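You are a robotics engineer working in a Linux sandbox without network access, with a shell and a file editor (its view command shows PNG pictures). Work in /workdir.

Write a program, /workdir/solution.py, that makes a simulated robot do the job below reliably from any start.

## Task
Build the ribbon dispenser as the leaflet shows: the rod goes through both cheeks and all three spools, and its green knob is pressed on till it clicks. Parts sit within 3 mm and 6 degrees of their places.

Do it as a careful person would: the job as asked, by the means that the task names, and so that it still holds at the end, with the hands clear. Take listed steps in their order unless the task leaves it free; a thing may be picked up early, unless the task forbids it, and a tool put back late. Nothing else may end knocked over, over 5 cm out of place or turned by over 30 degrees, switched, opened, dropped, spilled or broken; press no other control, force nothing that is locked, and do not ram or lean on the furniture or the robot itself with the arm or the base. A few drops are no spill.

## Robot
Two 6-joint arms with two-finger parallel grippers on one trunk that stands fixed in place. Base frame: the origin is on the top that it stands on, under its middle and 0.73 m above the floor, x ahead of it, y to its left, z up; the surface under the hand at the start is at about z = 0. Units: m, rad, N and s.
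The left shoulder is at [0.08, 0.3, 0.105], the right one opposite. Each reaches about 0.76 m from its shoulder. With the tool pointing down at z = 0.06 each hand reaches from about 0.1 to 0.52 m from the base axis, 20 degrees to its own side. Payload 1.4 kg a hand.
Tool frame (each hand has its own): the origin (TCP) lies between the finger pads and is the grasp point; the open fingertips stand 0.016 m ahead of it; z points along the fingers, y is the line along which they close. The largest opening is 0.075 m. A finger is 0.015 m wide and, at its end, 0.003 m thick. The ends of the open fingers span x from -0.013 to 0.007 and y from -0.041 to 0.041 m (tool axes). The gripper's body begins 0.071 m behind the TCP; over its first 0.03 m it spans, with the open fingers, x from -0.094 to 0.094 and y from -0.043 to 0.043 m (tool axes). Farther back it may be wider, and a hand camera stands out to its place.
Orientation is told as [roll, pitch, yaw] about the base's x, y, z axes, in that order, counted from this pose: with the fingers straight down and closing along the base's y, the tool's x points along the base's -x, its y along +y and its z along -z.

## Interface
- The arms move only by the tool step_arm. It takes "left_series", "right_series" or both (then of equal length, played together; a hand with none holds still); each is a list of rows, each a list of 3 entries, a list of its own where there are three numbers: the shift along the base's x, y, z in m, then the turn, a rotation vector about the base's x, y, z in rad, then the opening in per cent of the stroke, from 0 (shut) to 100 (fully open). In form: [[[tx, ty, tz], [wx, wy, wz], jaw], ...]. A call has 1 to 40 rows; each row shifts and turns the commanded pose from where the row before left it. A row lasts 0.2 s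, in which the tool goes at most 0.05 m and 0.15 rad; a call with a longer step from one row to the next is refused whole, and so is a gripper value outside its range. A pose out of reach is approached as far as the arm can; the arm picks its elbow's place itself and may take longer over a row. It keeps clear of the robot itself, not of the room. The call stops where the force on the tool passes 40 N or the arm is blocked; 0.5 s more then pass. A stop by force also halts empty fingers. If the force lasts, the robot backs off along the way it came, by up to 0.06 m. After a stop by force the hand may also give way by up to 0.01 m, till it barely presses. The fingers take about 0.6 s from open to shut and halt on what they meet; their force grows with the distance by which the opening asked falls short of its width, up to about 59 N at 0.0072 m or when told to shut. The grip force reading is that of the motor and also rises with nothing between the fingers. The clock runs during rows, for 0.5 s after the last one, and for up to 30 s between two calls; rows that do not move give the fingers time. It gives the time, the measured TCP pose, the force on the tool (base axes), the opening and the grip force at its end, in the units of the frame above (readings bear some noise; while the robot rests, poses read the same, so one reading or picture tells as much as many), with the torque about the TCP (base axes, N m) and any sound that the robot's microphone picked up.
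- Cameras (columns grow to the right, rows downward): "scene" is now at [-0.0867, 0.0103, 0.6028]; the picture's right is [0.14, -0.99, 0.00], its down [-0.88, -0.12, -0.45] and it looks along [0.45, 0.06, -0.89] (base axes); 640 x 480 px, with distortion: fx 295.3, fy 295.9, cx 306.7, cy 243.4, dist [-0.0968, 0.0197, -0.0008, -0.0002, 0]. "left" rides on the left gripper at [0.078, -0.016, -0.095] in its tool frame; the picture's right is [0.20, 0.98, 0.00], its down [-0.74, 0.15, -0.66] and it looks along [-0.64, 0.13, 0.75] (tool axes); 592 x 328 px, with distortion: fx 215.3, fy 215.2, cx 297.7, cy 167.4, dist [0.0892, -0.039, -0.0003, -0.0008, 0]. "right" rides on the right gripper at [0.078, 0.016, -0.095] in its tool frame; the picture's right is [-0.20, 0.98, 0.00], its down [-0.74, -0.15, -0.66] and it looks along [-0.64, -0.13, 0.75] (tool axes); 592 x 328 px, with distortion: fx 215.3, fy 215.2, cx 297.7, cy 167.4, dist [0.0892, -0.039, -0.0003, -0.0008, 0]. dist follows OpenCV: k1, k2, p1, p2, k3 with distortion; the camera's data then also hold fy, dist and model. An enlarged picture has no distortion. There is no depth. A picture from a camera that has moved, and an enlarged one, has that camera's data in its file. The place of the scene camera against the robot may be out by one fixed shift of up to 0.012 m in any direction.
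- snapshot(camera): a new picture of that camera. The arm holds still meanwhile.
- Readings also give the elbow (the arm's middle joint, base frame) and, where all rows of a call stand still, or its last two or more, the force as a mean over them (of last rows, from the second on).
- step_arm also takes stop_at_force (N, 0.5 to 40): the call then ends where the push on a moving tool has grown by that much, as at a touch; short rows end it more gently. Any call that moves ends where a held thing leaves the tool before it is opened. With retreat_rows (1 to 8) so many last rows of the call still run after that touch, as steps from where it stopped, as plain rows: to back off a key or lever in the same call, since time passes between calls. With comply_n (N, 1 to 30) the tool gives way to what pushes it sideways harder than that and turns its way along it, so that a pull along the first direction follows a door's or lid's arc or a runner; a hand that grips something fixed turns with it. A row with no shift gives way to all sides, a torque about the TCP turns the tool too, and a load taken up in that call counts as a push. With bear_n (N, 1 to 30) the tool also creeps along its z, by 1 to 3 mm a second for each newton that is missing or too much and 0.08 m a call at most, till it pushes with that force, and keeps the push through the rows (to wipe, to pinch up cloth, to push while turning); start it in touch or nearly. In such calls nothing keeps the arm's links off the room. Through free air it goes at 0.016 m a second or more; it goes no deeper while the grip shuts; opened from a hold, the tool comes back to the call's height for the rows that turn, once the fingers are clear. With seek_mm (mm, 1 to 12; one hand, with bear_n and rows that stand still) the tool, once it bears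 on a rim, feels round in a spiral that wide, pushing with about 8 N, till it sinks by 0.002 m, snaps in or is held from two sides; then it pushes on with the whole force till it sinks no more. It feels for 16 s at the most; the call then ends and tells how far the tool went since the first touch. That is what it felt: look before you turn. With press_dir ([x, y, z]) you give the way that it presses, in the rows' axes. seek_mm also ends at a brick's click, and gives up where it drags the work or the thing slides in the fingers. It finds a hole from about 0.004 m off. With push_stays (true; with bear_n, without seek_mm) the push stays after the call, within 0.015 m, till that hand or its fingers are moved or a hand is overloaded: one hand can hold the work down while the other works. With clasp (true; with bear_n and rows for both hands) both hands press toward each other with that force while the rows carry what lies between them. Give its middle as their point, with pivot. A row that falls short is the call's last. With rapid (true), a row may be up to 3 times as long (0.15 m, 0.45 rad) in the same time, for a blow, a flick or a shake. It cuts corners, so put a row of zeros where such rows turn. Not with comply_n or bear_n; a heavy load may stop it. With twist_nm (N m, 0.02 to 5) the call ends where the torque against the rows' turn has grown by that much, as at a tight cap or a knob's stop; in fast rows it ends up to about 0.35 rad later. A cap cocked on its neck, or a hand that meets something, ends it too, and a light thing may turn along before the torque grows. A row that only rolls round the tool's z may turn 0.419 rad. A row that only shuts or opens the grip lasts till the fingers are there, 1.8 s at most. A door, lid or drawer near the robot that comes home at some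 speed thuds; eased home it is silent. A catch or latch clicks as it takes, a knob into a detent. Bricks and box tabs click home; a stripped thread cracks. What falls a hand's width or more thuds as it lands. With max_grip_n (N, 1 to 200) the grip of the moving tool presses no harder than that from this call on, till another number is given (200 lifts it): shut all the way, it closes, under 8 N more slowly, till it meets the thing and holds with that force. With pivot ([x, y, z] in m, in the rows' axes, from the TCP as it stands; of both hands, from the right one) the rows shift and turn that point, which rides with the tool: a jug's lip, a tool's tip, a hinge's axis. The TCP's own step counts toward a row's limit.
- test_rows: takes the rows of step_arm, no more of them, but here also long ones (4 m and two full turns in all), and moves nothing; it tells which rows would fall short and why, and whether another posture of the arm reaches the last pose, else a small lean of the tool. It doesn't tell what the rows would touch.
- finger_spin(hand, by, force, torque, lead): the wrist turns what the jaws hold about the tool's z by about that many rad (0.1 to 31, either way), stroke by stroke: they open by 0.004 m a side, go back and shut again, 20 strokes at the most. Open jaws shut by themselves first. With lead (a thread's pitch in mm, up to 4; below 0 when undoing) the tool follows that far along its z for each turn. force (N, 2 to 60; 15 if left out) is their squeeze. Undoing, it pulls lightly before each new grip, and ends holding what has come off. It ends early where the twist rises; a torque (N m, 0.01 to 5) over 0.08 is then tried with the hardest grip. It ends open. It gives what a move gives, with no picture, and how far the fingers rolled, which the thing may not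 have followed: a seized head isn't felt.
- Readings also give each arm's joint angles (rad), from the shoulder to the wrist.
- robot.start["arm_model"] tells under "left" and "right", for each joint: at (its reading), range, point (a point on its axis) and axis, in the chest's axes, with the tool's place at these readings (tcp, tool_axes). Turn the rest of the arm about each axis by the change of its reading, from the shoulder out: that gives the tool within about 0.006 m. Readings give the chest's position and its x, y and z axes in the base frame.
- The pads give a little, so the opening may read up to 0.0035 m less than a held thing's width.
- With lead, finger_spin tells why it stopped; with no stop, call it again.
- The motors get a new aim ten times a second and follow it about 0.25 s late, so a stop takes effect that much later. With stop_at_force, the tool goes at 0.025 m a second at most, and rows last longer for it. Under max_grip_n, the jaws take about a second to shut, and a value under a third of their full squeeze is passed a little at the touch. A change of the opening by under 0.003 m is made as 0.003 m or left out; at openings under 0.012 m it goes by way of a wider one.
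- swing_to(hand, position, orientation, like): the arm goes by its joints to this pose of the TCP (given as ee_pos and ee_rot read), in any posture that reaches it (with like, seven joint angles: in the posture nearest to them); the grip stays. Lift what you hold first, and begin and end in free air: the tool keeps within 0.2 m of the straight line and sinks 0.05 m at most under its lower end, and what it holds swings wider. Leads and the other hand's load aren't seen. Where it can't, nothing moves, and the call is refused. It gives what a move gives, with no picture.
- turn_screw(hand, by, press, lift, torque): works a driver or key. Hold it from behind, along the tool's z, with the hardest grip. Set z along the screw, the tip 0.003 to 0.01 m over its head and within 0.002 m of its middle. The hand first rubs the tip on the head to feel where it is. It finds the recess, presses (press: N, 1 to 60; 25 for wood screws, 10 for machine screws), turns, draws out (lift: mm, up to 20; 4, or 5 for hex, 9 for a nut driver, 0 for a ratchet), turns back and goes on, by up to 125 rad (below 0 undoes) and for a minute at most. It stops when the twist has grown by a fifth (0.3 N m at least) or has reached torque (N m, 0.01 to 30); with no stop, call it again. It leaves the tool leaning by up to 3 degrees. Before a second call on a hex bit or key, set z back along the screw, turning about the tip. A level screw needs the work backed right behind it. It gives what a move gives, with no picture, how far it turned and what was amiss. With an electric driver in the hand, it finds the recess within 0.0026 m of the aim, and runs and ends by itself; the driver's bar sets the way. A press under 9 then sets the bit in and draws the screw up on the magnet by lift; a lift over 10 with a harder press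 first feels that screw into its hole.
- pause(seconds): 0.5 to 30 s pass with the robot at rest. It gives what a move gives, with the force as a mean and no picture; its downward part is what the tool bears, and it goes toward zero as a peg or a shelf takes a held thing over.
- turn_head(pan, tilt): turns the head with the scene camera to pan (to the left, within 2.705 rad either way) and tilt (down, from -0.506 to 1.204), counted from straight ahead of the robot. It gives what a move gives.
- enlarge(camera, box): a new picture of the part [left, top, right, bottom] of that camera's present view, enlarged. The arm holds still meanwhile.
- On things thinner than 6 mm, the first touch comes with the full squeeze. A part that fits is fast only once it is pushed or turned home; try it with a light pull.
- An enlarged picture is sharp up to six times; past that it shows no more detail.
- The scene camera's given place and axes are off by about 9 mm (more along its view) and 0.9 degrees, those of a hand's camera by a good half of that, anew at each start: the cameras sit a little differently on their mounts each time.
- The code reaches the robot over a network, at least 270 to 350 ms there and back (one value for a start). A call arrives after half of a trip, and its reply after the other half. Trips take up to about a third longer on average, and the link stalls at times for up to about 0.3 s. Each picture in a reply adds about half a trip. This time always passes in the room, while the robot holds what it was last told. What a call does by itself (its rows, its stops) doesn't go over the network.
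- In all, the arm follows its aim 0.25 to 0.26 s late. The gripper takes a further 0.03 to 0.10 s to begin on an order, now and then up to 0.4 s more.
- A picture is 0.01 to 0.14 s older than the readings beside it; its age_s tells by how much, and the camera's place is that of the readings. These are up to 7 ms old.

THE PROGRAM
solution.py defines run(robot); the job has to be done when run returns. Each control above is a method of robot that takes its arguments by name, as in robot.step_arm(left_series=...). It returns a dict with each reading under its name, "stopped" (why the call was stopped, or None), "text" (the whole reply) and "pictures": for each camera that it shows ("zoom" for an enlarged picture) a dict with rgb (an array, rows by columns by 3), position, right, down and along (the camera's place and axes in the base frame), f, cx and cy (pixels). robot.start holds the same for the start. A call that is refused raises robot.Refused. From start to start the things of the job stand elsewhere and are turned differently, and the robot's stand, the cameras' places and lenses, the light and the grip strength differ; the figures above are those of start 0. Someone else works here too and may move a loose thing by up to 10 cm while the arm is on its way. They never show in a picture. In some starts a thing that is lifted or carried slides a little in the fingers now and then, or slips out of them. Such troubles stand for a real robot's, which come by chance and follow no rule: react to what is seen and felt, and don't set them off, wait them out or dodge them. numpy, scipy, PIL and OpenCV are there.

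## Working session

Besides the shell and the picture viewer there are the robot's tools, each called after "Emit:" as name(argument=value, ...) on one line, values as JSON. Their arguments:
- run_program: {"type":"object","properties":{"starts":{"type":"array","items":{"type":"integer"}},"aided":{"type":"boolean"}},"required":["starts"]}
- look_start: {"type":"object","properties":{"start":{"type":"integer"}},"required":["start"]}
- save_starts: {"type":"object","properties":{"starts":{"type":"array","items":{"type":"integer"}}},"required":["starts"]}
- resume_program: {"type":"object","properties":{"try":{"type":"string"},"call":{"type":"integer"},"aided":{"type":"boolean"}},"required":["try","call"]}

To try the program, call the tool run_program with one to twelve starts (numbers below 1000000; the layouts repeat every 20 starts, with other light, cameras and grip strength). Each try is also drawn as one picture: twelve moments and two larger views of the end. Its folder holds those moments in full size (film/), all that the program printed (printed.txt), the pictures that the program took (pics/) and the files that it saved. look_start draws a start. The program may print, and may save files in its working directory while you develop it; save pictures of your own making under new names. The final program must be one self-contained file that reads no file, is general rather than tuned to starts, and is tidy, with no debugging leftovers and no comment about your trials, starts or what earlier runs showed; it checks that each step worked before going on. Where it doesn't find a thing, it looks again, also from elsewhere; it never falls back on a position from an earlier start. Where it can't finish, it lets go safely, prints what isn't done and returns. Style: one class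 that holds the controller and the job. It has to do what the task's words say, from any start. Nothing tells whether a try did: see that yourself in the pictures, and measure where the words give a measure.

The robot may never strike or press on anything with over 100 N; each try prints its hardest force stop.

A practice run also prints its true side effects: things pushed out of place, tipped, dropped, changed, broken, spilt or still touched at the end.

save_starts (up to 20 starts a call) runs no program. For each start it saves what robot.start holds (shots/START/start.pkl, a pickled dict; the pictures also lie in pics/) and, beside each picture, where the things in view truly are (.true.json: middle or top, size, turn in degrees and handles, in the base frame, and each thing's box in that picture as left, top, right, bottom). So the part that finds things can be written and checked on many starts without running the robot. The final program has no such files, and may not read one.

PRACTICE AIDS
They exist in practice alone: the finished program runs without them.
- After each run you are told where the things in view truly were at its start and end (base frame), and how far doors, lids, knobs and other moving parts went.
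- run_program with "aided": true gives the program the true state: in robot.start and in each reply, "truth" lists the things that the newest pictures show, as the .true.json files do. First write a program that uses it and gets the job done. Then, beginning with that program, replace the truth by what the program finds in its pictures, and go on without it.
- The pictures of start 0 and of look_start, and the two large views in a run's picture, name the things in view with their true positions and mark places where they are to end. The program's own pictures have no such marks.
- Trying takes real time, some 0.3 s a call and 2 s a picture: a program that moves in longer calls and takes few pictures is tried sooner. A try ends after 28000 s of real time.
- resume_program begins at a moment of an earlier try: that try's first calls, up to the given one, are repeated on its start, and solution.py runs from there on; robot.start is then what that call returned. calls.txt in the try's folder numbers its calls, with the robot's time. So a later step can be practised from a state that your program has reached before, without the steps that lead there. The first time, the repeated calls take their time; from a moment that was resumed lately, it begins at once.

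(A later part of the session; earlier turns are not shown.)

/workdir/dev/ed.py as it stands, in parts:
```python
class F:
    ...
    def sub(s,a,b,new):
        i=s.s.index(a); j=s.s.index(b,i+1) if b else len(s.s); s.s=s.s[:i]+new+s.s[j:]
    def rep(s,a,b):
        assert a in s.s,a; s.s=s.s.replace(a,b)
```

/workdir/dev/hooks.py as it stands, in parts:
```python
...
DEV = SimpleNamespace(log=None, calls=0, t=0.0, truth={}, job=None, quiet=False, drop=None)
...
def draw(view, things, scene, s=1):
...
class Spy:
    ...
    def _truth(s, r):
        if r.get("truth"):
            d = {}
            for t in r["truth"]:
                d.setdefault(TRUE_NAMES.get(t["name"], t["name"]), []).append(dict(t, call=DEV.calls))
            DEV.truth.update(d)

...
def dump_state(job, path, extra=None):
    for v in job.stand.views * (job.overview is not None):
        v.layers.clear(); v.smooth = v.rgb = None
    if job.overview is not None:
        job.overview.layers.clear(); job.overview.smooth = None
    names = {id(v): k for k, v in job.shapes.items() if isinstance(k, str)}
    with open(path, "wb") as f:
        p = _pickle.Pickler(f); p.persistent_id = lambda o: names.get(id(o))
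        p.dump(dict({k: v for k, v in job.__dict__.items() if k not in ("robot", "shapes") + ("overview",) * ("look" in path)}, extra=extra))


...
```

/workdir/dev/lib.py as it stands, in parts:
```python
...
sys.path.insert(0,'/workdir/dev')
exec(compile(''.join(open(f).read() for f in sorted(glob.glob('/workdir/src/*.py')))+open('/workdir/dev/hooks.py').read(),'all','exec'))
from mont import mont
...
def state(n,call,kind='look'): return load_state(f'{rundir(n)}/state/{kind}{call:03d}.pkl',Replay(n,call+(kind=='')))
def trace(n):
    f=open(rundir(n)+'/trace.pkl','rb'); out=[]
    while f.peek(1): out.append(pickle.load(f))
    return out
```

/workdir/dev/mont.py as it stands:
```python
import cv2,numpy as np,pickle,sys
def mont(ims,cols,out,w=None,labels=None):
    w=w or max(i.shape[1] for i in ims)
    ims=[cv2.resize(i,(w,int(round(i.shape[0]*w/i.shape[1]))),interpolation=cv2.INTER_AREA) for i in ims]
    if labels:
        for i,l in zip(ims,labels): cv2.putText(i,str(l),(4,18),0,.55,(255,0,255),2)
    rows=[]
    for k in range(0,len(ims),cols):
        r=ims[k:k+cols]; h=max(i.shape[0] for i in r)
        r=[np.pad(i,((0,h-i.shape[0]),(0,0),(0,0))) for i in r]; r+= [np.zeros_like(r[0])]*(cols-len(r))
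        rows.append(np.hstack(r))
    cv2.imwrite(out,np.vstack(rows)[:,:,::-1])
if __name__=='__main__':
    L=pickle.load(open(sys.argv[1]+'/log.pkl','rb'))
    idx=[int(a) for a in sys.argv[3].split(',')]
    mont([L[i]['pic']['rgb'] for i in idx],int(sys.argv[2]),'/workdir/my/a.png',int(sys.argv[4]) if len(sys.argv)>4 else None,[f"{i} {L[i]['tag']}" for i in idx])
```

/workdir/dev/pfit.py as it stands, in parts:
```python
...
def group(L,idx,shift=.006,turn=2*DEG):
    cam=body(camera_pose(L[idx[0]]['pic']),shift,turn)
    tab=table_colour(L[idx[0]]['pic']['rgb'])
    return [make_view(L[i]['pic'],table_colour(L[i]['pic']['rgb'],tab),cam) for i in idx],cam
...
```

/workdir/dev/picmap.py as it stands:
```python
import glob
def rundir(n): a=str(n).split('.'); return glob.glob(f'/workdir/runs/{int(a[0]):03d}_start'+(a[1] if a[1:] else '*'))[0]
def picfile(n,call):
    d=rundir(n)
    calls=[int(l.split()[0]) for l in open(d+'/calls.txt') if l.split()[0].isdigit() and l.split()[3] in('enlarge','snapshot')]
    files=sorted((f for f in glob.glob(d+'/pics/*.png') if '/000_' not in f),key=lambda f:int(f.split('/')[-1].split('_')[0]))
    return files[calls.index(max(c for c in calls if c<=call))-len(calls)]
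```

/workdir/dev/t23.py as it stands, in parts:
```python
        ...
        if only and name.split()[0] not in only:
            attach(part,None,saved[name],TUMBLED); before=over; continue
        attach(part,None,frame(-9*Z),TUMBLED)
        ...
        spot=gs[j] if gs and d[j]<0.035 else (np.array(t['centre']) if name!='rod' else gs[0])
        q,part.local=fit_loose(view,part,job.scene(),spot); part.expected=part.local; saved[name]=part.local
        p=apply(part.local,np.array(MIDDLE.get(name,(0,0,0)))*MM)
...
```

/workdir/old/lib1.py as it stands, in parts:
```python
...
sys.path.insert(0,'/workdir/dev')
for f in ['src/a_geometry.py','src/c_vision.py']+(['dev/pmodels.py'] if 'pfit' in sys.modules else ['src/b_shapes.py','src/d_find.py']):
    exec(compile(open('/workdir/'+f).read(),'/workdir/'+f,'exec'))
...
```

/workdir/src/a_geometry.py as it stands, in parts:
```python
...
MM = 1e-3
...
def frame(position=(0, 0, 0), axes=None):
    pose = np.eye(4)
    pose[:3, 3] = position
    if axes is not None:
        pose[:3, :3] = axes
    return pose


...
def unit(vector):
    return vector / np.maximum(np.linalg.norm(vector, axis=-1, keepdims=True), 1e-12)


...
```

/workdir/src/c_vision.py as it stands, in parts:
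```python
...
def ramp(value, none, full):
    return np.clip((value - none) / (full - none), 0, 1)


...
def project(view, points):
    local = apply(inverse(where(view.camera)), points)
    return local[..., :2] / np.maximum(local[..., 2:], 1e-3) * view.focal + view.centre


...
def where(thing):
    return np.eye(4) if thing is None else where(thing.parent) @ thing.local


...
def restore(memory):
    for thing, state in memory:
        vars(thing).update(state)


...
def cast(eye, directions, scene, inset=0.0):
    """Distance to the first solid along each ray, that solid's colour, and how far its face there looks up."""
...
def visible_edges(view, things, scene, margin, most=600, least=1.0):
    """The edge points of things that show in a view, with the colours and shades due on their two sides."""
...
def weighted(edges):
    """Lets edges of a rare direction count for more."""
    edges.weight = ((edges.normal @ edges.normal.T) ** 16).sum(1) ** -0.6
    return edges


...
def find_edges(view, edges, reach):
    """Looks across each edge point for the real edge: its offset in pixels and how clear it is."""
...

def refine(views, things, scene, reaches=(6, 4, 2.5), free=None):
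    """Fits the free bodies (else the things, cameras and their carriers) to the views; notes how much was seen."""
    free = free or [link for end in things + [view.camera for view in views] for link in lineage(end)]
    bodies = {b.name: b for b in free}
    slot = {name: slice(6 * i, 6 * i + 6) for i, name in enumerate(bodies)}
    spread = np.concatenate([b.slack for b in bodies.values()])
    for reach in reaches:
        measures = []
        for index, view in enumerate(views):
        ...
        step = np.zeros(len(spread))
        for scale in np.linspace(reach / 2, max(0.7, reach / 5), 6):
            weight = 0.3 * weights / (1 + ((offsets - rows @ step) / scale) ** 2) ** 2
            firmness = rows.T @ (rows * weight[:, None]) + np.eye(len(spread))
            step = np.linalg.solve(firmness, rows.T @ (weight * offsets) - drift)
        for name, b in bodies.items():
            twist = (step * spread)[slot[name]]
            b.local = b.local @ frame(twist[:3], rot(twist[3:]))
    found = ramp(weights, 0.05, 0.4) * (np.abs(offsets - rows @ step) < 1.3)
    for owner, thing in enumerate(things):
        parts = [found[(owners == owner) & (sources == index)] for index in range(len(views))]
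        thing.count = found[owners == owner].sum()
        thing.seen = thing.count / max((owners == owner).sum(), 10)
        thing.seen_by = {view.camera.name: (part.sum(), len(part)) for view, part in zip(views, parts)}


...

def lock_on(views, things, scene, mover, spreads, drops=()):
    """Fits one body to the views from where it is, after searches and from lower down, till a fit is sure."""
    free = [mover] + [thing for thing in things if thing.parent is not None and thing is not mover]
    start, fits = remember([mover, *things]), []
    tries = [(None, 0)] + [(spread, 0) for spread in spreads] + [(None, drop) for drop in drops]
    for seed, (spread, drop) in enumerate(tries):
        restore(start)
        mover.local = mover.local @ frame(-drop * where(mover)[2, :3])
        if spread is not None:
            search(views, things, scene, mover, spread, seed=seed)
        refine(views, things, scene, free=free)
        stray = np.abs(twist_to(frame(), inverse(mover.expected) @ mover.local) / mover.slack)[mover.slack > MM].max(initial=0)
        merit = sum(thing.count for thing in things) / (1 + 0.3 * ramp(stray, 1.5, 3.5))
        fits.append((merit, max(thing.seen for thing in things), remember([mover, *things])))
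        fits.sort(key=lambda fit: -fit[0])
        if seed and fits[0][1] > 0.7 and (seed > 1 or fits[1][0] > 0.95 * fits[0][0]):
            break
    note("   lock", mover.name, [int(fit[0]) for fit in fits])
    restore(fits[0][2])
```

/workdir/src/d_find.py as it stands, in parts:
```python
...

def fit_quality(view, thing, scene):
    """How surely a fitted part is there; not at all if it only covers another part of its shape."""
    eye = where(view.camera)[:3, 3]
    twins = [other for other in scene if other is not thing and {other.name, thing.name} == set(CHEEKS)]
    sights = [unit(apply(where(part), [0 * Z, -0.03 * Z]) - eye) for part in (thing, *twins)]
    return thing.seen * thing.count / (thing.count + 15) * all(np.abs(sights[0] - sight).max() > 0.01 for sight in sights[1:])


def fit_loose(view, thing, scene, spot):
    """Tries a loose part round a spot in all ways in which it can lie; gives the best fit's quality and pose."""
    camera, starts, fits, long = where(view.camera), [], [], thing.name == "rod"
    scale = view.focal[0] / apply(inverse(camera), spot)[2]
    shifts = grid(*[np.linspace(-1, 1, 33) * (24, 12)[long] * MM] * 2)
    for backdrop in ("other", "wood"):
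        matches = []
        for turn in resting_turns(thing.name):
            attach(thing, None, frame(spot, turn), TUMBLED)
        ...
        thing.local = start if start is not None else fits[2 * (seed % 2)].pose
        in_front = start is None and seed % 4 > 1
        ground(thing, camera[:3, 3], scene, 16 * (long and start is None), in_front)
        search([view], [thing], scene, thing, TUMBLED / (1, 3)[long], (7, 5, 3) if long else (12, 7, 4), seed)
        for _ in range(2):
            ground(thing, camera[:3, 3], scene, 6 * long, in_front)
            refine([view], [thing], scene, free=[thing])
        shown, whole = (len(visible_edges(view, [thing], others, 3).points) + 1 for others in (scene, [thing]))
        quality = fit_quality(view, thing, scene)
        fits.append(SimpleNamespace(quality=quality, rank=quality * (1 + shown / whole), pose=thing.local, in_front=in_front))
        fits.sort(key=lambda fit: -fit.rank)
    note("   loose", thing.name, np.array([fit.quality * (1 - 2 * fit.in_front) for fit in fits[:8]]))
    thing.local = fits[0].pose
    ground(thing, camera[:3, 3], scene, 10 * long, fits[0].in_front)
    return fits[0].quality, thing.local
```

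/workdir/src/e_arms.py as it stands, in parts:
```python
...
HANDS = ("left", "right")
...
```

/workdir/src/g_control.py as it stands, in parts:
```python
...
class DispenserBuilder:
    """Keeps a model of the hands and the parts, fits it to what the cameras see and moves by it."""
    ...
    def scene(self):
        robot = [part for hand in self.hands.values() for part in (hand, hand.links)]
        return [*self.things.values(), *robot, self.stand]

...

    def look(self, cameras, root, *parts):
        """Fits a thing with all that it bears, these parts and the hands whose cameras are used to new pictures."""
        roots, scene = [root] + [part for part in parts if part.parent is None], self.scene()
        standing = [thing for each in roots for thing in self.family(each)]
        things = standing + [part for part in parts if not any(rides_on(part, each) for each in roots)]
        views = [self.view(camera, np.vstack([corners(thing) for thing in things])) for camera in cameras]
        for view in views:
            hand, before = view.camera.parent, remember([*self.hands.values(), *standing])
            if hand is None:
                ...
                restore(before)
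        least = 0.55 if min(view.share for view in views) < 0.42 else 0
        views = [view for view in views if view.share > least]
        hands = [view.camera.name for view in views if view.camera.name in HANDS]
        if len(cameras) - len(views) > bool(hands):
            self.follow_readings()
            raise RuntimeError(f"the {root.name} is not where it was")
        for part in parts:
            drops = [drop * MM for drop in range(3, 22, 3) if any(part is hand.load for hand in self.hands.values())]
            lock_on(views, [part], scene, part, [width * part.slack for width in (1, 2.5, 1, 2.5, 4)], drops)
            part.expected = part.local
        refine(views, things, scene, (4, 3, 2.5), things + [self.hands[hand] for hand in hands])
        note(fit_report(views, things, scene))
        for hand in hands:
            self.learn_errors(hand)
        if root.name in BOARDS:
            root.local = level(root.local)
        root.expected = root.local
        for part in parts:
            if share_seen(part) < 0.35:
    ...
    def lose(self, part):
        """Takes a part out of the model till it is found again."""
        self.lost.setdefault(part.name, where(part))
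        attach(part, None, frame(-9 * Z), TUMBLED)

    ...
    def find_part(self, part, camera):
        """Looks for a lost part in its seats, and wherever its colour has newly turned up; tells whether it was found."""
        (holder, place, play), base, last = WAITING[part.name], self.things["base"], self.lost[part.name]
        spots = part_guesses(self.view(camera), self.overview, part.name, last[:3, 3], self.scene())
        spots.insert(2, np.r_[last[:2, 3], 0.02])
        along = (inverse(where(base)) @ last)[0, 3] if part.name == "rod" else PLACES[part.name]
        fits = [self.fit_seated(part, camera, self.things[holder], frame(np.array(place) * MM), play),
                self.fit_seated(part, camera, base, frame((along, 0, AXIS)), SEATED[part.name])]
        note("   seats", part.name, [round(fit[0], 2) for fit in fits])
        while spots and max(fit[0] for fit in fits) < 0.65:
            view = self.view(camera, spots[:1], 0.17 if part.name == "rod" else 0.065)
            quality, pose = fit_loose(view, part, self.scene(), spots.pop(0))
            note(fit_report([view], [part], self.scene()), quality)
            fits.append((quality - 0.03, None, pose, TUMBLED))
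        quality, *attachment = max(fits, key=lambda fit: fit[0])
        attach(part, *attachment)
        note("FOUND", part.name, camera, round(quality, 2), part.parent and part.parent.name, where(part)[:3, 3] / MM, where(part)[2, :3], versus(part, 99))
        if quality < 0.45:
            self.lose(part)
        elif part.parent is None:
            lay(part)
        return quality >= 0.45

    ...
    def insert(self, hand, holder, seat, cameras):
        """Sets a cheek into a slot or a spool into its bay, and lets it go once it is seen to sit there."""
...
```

```bash
cd /workdir; cat dev/ed.py; PYTHONPATH=dev python3 - <<'E'
from ed import F
with F('src/c_vision.py') as f:
    f.rep('''def refine(views, things, scene, reaches''','''def edges_met(offsets, clearness):
    return ramp(clearness, 0.05, 0.4) * (np.abs(offsets) < 1.3)


def refine(views, things, scene, reaches''')
    f.rep('''    found = ramp(weights, 0.05, 0.4) * (np.abs(offsets - rows @ step) < 1.3)
''','''    found = edges_met(offsets - rows @ step, weights)
''')
    f.rep('''def lock_on(views, things, scene, mover, spreads, drops=()):
    """Fits one body to the views from where it is, after searches and from lower down, till a fit is sure."""''','''def lock_on(views, things, scene, mover, spreads, shifts=()):
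    """Fits one body to the views from where it is, after searches and after shifts, till a fit is sure."""''')
    f.rep('''    tries = [(None, 0)] + [(spread, 0) for spread in spreads] + [(None, drop) for drop in drops]
    for seed, (spread, drop) in enumerate(tries):
        restore(start)
        mover.local = mover.local @ frame(-drop * where(mover)[2, :3])
''','''    tries = [(spread, np.zeros(3)) for spread in (None, *spreads)] + [(None, shift) for shift in shifts]
    for seed, (spread, shift) in enumerate(tries):
        restore(start)
        mover.local = mover.local @ frame(shift @ where(mover)[:3, :3])
''')
with F('src/d_find.py') as f:
    f.sub('def fit_quality(','def fit_loose(','''def fit_quality(view, thing, scene, before=None):
    """How surely a fitted part is there: its own edges speak for it, those that it should hide against it.

    Edges that other things have in the same place do not count, nor do those that an earlier view had too."""
    eye, others = where(view.camera)[:3, 3], [other for other in scene if other is not thing]
    own, known = weighted(visible_edges(view, [thing], scene, 3)), visible_edges(view, others, others, 3, 2000)
    apart = own.pixels[:, None] - known.pixels
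    borrowed = ((np.abs((apart * known.normal).sum(-1)) < 3) & (np.linalg.norm(apart, axis=-1) < 8)
                & (np.abs(own.normal @ known.normal.T) > 0.95)).any(1)
    if before is not None and before.camera is view.camera:
        earlier = SimpleNamespace(**{**vars(own), "pixels": project(before, own.points)})
        borrowed |= (edges_met(*find_edges(before, earlier, 2)) > 0.5) & (own.sides == 0).any(1)
    hidden = cast(eye, unit(known.points - eye), [thing], MM)[0] < np.linalg.norm(known.points - eye, axis=1)
    weight = own.weight * np.where(own.sides[:, 0] == own.sides[:, 1], 0.6, 1)
    weight = weight * ~borrowed * len(weight) / (weight.sum() + 1e-9)
    support, doubt = (edges_met(*find_edges(view, edges, 2.5)) for edges in (own, known))
    return (support @ weight - doubt @ hidden) / (weight.sum() + 15)


''')
    f.rep('def fit_loose(view, thing, scene, spot):','def fit_loose(view, before, thing, scene, spot):')
    f.rep('quality = fit_quality(view, thing, scene)','quality = fit_quality(view, thing, scene, before)')
with F('src/g_control.py') as f:
    f.rep('fit_loose(view, part, self.scene(), spots.pop(0))','fit_loose(view, self.overview, part, self.scene(), spots.pop(0))')
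    f.rep('''            drops = [drop * MM for drop in range(3, 22, 3) if any(part is hand.load for hand in self.hands.values())]
            lock_on(views, [part], scene, part, [width * part.slack for width in (1, 2.5, 1, 2.5, 4)], drops)
            part.expected = part.local
''','''            self.lock_part(views, part)
''')
    f.rep('''    def look(self, cameras, root, *parts):''','''    def lock_part(self, views, part):
        """Fits one part: a held one may have slid down, a loose one may lie nearer to the scene camera or farther."""
        shifts, sight = [], unit(where(part)[:3, 3] - where(self.cameras["scene"])[:3, 3])
        if part.parent is None:
            shifts = [sight * depth * MM for depth in (-8, 8, -16, 16, -24, 24, -32)]
        elif part.parent.name in HANDS:
            shifts = [-Z * drop * MM for drop in range(3, 22, 3)]
        lock_on(views, [part], self.scene(), part, [width * part.slack for width in (1, 2.5, 1, 2.5, 4)], shifts)
        part.expected = part.local

    def look(self, cameras, root, *parts):''')
with F('dev/hooks.py') as f:
    f.rep("job.overview.layers.clear(); job.overview.smooth = None","job.overview.layers.clear()")
E
sed -i 's/fit_loose(view,part,job.scene(),spot)/fit_loose(view,prev,part,job.scene(),spot)/; s/; before=over$/; prev,before=before,over/' dev/t23.py; grep -n "prev" dev/t23.py
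cat > dev/t53.py <<'E'
"""replay every find_part (scene camera) of runs: t53.py 35.117 35.101 ..."""
from lib import *
import re
class Out(Exception): pass
def finds(n):
    L=open(rundir(n)+'/log.txt').read().split('\n')
    kinds={int(l.split()[0]):l.split()[3] for l in open(rundir(n)+'/calls.txt') if l.split()[0].isdigit()}
    looks=sorted(int(f[-7:-4]) for f in glob.glob(rundir(n)+'/state/look*'))
    cps=sorted(int(f[-7:-4]) for f in glob.glob(rundir(n)+'/state/[0-9]*'))
    for l in L:
        m=re.match(r'\[(\d+) \d+\]    seats (.*?) \[',l)
        if m and int(m.group(1))-3 in looks:
            c=int(m.group(1)); end=min(int(x[1:].split()[0]) for x in L if ' FOUND ' in x and int(x[1:].split()[0])>=c)
            yield c-3,m.group(2),end,max(x for x in cps if x<c)
def setup(n,c,name,end,cp):
    job=state(n,c); ov=state(n,cp,'').overview
    ov.camera=job.cameras['scene']; ov.smooth=cv2.GaussianBlur(ov.rgb.astype(np.float32),(0,0),0.6); job.overview=ov
    DEV.truth={}
    for call,_,_,r in trace(n):
        if call==c+1: Spy._truth(None,r)
    try: job.look(*job.extra[0])
    except RuntimeError: pass
    job.lose(job.things[name]); return job
if __name__=='__main__':
  _note=note
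  def note(*a):
    if not str(a[0]).startswith('   lock'): _note('   ',*a)
  for n in sys.argv[1:]:
    n,*only=n.split(':')
    for k,(c,name,end,cp) in enumerate(finds(n)):
        if only and str(k) not in only[0].split(','): continue
        print('==',n,k,c,name,flush=True); t0=time.time()
        job=setup(n,c,name,end,cp); part=job.things[name]; views=[]
        def view(*a,**k):
            if job.robot.call>end: raise Out
            views.append(DispenserBuilder.view(job,*a,**k)); return views[-1]
        job.view=view
        try: job.find_part(part,'scene')
        except Out: print('    out of pictures')
        print('    %.0fs'%(time.time()-t0))
        v=min(views[1:],key=lambda v:np.linalg.norm(project(v,where(part)[:3,3])-v.size/2))
        cv2.imwrite(f'/workdir/my/find_{n}_{k}.jpg',draw(v,[part],job.scene())[:,:,::-1])
E
cd dev; export OMP_NUM_THREADS=1; (python3 t53.py 35.117:0 35.101:0 35.107:0,1 35.110:0 35.115:0 > ../my/o1.txt 2>&1 &) ; python3 t53.py 35.106:0,1 35.100:0,1,2,3 > ../my/o2.txt 2>&1; sleep 20; cat ../my/o1.txt ../my/o2.txt | cut -c1-170
```

```text
class F:
    def __init__(s,p): s.p='/workdir/'+p; s.s=open(s.p).read()
    def __enter__(s): return s
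    def __exit__(s,*a):
        if a[0] is None: open(s.p,'w').write(s.s)
    def sub(s,a,b,new):
        i=s.s.index(a); j=s.s.index(b,i+1) if b else len(s.s); s.s=s.s[:i]+new+s.s[j:]
    def rep(s,a,b):
        assert a in s.s,a; s.s=s.s.replace(a,b)
24:        gs=part_guesses(over,before,name,state(n,k['c'],'').things[name].last,job.scene()); prev,before=before,over
28:        q,part.local=fit_loose(view,prev,part,job.scene(),spot); part.expected=part.local; saved[name]=part.local
== 35.117 0 103 cheek 2
   lock spool rest [842, 841]
  fit s103 spool rest:89 red:72(-1.0 0.3 -0.2) yellow:69(-1.2 0.6 -0.2) blue:86(-1.3 -0.0 -0.3)
   lock cheek 2 [41, 41, 41, 41]
   lock cheek 2 [62, 61, 61, 61]
   seats cheek 2 [np.float64(-0.15), np.float64(-0.11)]
   loose cheek 2 [ 0.1  -0.07  0.06 -0.04  0.04  0.03  0.    0.05]
  fit s107 c2:69(-46.2 97.0 10.4 y-34.8) 0.09506987718574612
    out of pictures
    9s
== 35.101 0 89 cheek 2
   lock spool rest [853, 852]
  fit s89 spool rest:90(-0.9 -0.0 -0.0 y-0.1) red:77(-1.0 0.3 -0.2) yellow:69(-1.7 -0.0 -0.1) blue:83(-1.6 -0.4 -0.2)
   lock cheek 2 [46, 46, 46, 46]
   lock cheek 2 [55, 54, 44, 28]
   seats cheek 2 [np.float64(-0.12), np.float64(-0.24)]
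   loose cheek 2 [ 0.46  0.43 -0.39  0.39 -0.36 -0.34  0.31  0.29]
  fit s93 c2:51(-9.7 19.2 4.1 y-18.7) 0.458492649574799
   loose cheek 2 [-0.49  0.48 -0.48 -0.48 -0.48  0.48  0.48  0.46]
  fit s94 c2:65(-1.4 -0.3 -0.1 y-43.9) 0.48517224640657547
   loose cheek 2 [-0.29  0.26 -0.24  0.23 -0.21  0.21  0.17  0.14]
  fit s95 c2:40(-25.1 -18.6 23.7 y18.9) 0.2938113647004484
    out of pictures
    25s
== 35.107 0 56 cheek 1
   lock spool rest [982, 979]
  fit s56 spool rest:98 red:96(-1.9 -0.0 -0.3) yellow:74(-1.3 -0.6 -0.2) blue:72(-1.7 0.1 -0.1)
   lock cheek 1 [51, 51, 50, 46]
   lock cheek 1 [27, 25, 24, 24]
   seats cheek 1 [np.float64(-0.02), np.float64(-0.14)]
   loose cheek 1 [ 0.36  0.38  0.36  0.38  0.34  0.35  0.32 -0.29]
  fit s60 c1:40(2.1 -26.1 13.5 y20.8 t59) 0.3582774957403338
   loose cheek 1 [ 0.06  0.06  0.05 -0.05  0.04  0.03  0.03  0.02]
  fit s61 c1:4(-63.4 -3.4 5.2 y12.2 t59) 0.06458713649039581
   loose cheek 1 [ 0.4   0.41 -0.34  0.35  0.37  0.32  0.34  0.35]
  fit s62 c1:34(-7.6 -27.1 21.6 y24.8 t59) 0.39759987889339077
   loose cheek 1 [0.53 0.46 0.45 0.45 0.49 0.45 0.45 0.45]
  fit s63 c1:39(-8.6 -3.8 15.5 y-0.3 t8) 0.532891278874143
   loose cheek 1 [ 0.44  0.4   0.37  0.38  0.38  0.38  0.38 -0.32]
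  fit s64 c1:37(-2.7 -28.0 26.2 y21.5 t59) 0.4439303462425262
   loose cheek 1 [-0.32 -0.32 -0.31  0.31  0.19 -0.19  0.18  0.18]
  fit s65 c1:39(-23.7 -27.2 11.7 y27.0 t59) 0.3171186778862793
   loose cheek 1 [-0.31 -0.31 -0.3   0.32  0.28  0.27  0.22  0.21]
  fit s66 c1:35(0.4 -18.6 58.4 y29.8 t59) 0.3113080687417706
FOUND cheek 1 scene 0.5 None [168.5  115.88  61.87] [ 0.14 -0.01  0.99] (-8.6 -3.8 15.5 y-0.3 t8)
    54s
== 35.110 0 57 cheek 1
   lock spool rest [920, 920]
  fit s57 spool rest:97(-0.1 0.4 0.0 y-0.4) red:86(-0.8 0.4 0.0) yellow:81(-1.0 0.1 0.1) blue:85(-1.1 0.3 -0.0)
   lock cheek 1 [52, 52, 51, 51]
   lock cheek 1 [21, 20, 20, 18]
   seats cheek 1 [np.float64(-0.14), np.float64(-0.15)]
   loose cheek 1 [-0.8   0.79  0.79  0.79  0.79 -0.78  0.78  0.78]
  fit s61 c1:88(-1.9 -0.1 2.2 y-26.5) 0.7955962627739772
FOUND cheek 1 scene 0.77 None [154.68 140.8    6.62] [-1.   -0.03  0.05] (-1.9 -0.1 2.2 y-26.5)
    8s
== 35.115 0 108 cheek 2
   lock spool rest [892, 891]
  fit s108 spool rest:95 red:72(-1.1 0.2 -0.1) yellow:79(-1.8 0.6 -0.2) blue:83(-1.8 -0.2 -0.1)
   lock cheek 2 [58, 13, 12, 12]
   lock cheek 2 [13, 13, 13, 13]
   seats cheek 2 [np.float64(-0.25), np.float64(-0.23)]
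   loose cheek 2 [-0.13  0.13  0.1   0.09  0.08  0.07  0.07 -0.07]
  fit s112 c2:11(-58.1 83.6 8.8 y2.8) 0.1302376932228381
   loose cheek 2 [ 0.75  0.75 -0.75  0.75  0.75  0.75  0.75  0.75]
  fit s113 c2:79(-2.0 -0.1 0.3 y30.7) 0.7490913667920268
FOUND cheek 2 scene 0.72 None [282.14 310.16   4.24] [-1.    0.01 -0.  ] (-2.0 -0.1 0.3 y30.7)
    17s
== 35.106 0 204 blue
   lock spool rest [378, 378]
  fit s204 spool rest:93
   lock blue [168, 168, 5]
   lock blue [0, 0, 0, 0]
   seats blue [np.float64(0.8), np.float64(-0.19)]
FOUND blue scene 0.8 spool rest [406.61  83.42  35.89] [0.01 0.   1.  ] (-1.4 -0.6 -0.1)
    2s
== 35.106 1 281 rod
   lock spool rest [399, 399]
  fit s281 spool rest:98
   lock rod [129, 127, 117, 109]
   lock rod [0, 0, 0, 0]
   seats rod [np.float64(0.5), np.float64(0.0)]
   loose rod [ 0.34 -0.34  0.33 -0.33  0.33 -0.33 -0.33  0.33]
  fit s285 rod:47(-11.6 4.6 1.6 t84) 0.3383866209207701
   loose rod [-0.19 -0.19 -0.19 -0.19  0.19  0.19  0.19  0.19]
  fit s286 rod:28(-38.3 -272.5 -16.9 t84) 0.1925827257593479
   loose rod [ 0.16  0.15  0.15  0.15 -0.13  0.13  0.13 -0.13]
  fit s287 rod:30(76.8 -42.2 -13.5 t84) 0.16133268770636855
   loose rod [ 0.49 -0.48  0.48 -0.48  0.45  0.45  0.45  0.44]
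  fit s288 rod:89(-25.6 -363.1 -16.3 t84) 0.4852884514968753
   loose rod [ 0.58 -0.57  0.57 -0.57  0.56  0.56  0.56 -0.56]
  fit s289 rod:67(-79.4 -331.4 -16.9 t84) 0.5779033314272176
   loose rod [ 0.31 -0.3  -0.28  0.28  0.28 -0.28 -0.28  0.29]
  fit s290 rod:19(27.2 -348.2 -16.2 t84) 0.3086433204033899
   loose rod [ 0.27 -0.26  0.24  0.14 -0.14  0.13  0.13 -0.17]
  fit s291 rod:29(-253.9 -374.5 -16.3 t84) 0.26904901202464615
FOUND rod scene 0.55 None [ 277.13 -503.09   12.34] [0.04 0.52 0.85] (-79.4 -331.4 -16.9 t84)
    175s
== 35.100 0 122 red
   lock spool rest [683, 681]
  fit s122 spool rest:90 yellow:67(-1.8 -0.6 -0.1) blue:70(-2.2 -0.5 -0.2)
   lock red [184, 175]
   lock red [0, 0, 0, 0]
   seats red [np.float64(0.71), np.float64(-0.47)]
FOUND red scene 0.71 spool rest [354.74  62.85  35.84] [0. 0. 1.] (-1.3 -0.2 -0.2)
    2s
== 35.100 1 415 knob
   lock spool rest [454, 453]
  fit s415 spool rest:95
   lock knob [0, 0, 0, 0]
   lock knob [0, 0, 0, 0]
   seats knob [np.float64(0.0), np.float64(-0.33)]
   loose knob [ 0.85  0.85 -0.85 -0.84  0.83  0.83  0.83 -0.83]
  fit s419 knob:93(-1.8 -0.1 0.0) 0.8520148110357858
FOUND knob scene 0.82 None [289.19  49.94  11.04] [-1. -0. -0.] (-1.8 -0.1 0.0)
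    7s
== 35.100 2 454 rod
   lock spool rest [460, 459]
  fit s454 spool rest:95
   lock rod [25, 25, 17, 14]
   lock rod [144, 143]
   seats rod [np.float64(0.04), np.float64(0.58)]
   loose rod [0.7  0.7  0.7  0.7  0.7  0.69 0.69 0.7 ]
  fit s458 rod:49(8.9 -6.4 -24.9 t89) 0.7044773537327544
FOUND rod scene 0.67 None [ 180.37 -122.62   25.74] [0.03 0.01 1.  ] (8.9 -6.4 -24.9 t89)
    55s
== 35.100 3 497 rod
   lock red [9, 8, 0]
BLIND   fit s497 red:3(-95.2 34.8 5.2)
   lock rod [25, 25, 23, 15]
   lock rod [54, 54, 54, 53]
   seats rod [np.float64(0.04), np.float64(-0.18)]
   loose rod [0.71 0.72 0.72 0.71 0.71 0.61 0.69 0.51]
  fit s501 rod:40(16.3 -9.2 -29.2) 0.7077905804141816
FOUND rod scene 0.68 None [ 329.86 -171.17   18.02] [-0.01 -0.18  0.98] (16.3 -9.2 -29.2)
    52s
```

```bash
cd /workdir; python3 - <<'E'
import sys,cv2
sys.path.insert(0,'dev')
from mont import mont
from picmap import *
fs=['my/find_35.101_0.jpg',picfile('35.101',94),'my/find_35.107_0.jpg',picfile('35.107',60),picfile('35.106',283),picfile('35.106',285),'my/find_35.106_1.jpg','my/find_35.100_2.jpg',picfile('35.106',282)]
mont([cv2.imread(f)[:,:,::-1].copy() for f in fs],3,'my/a.png',520,[str(i) for i in range(9)])
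E
```

```text
(no output)
```

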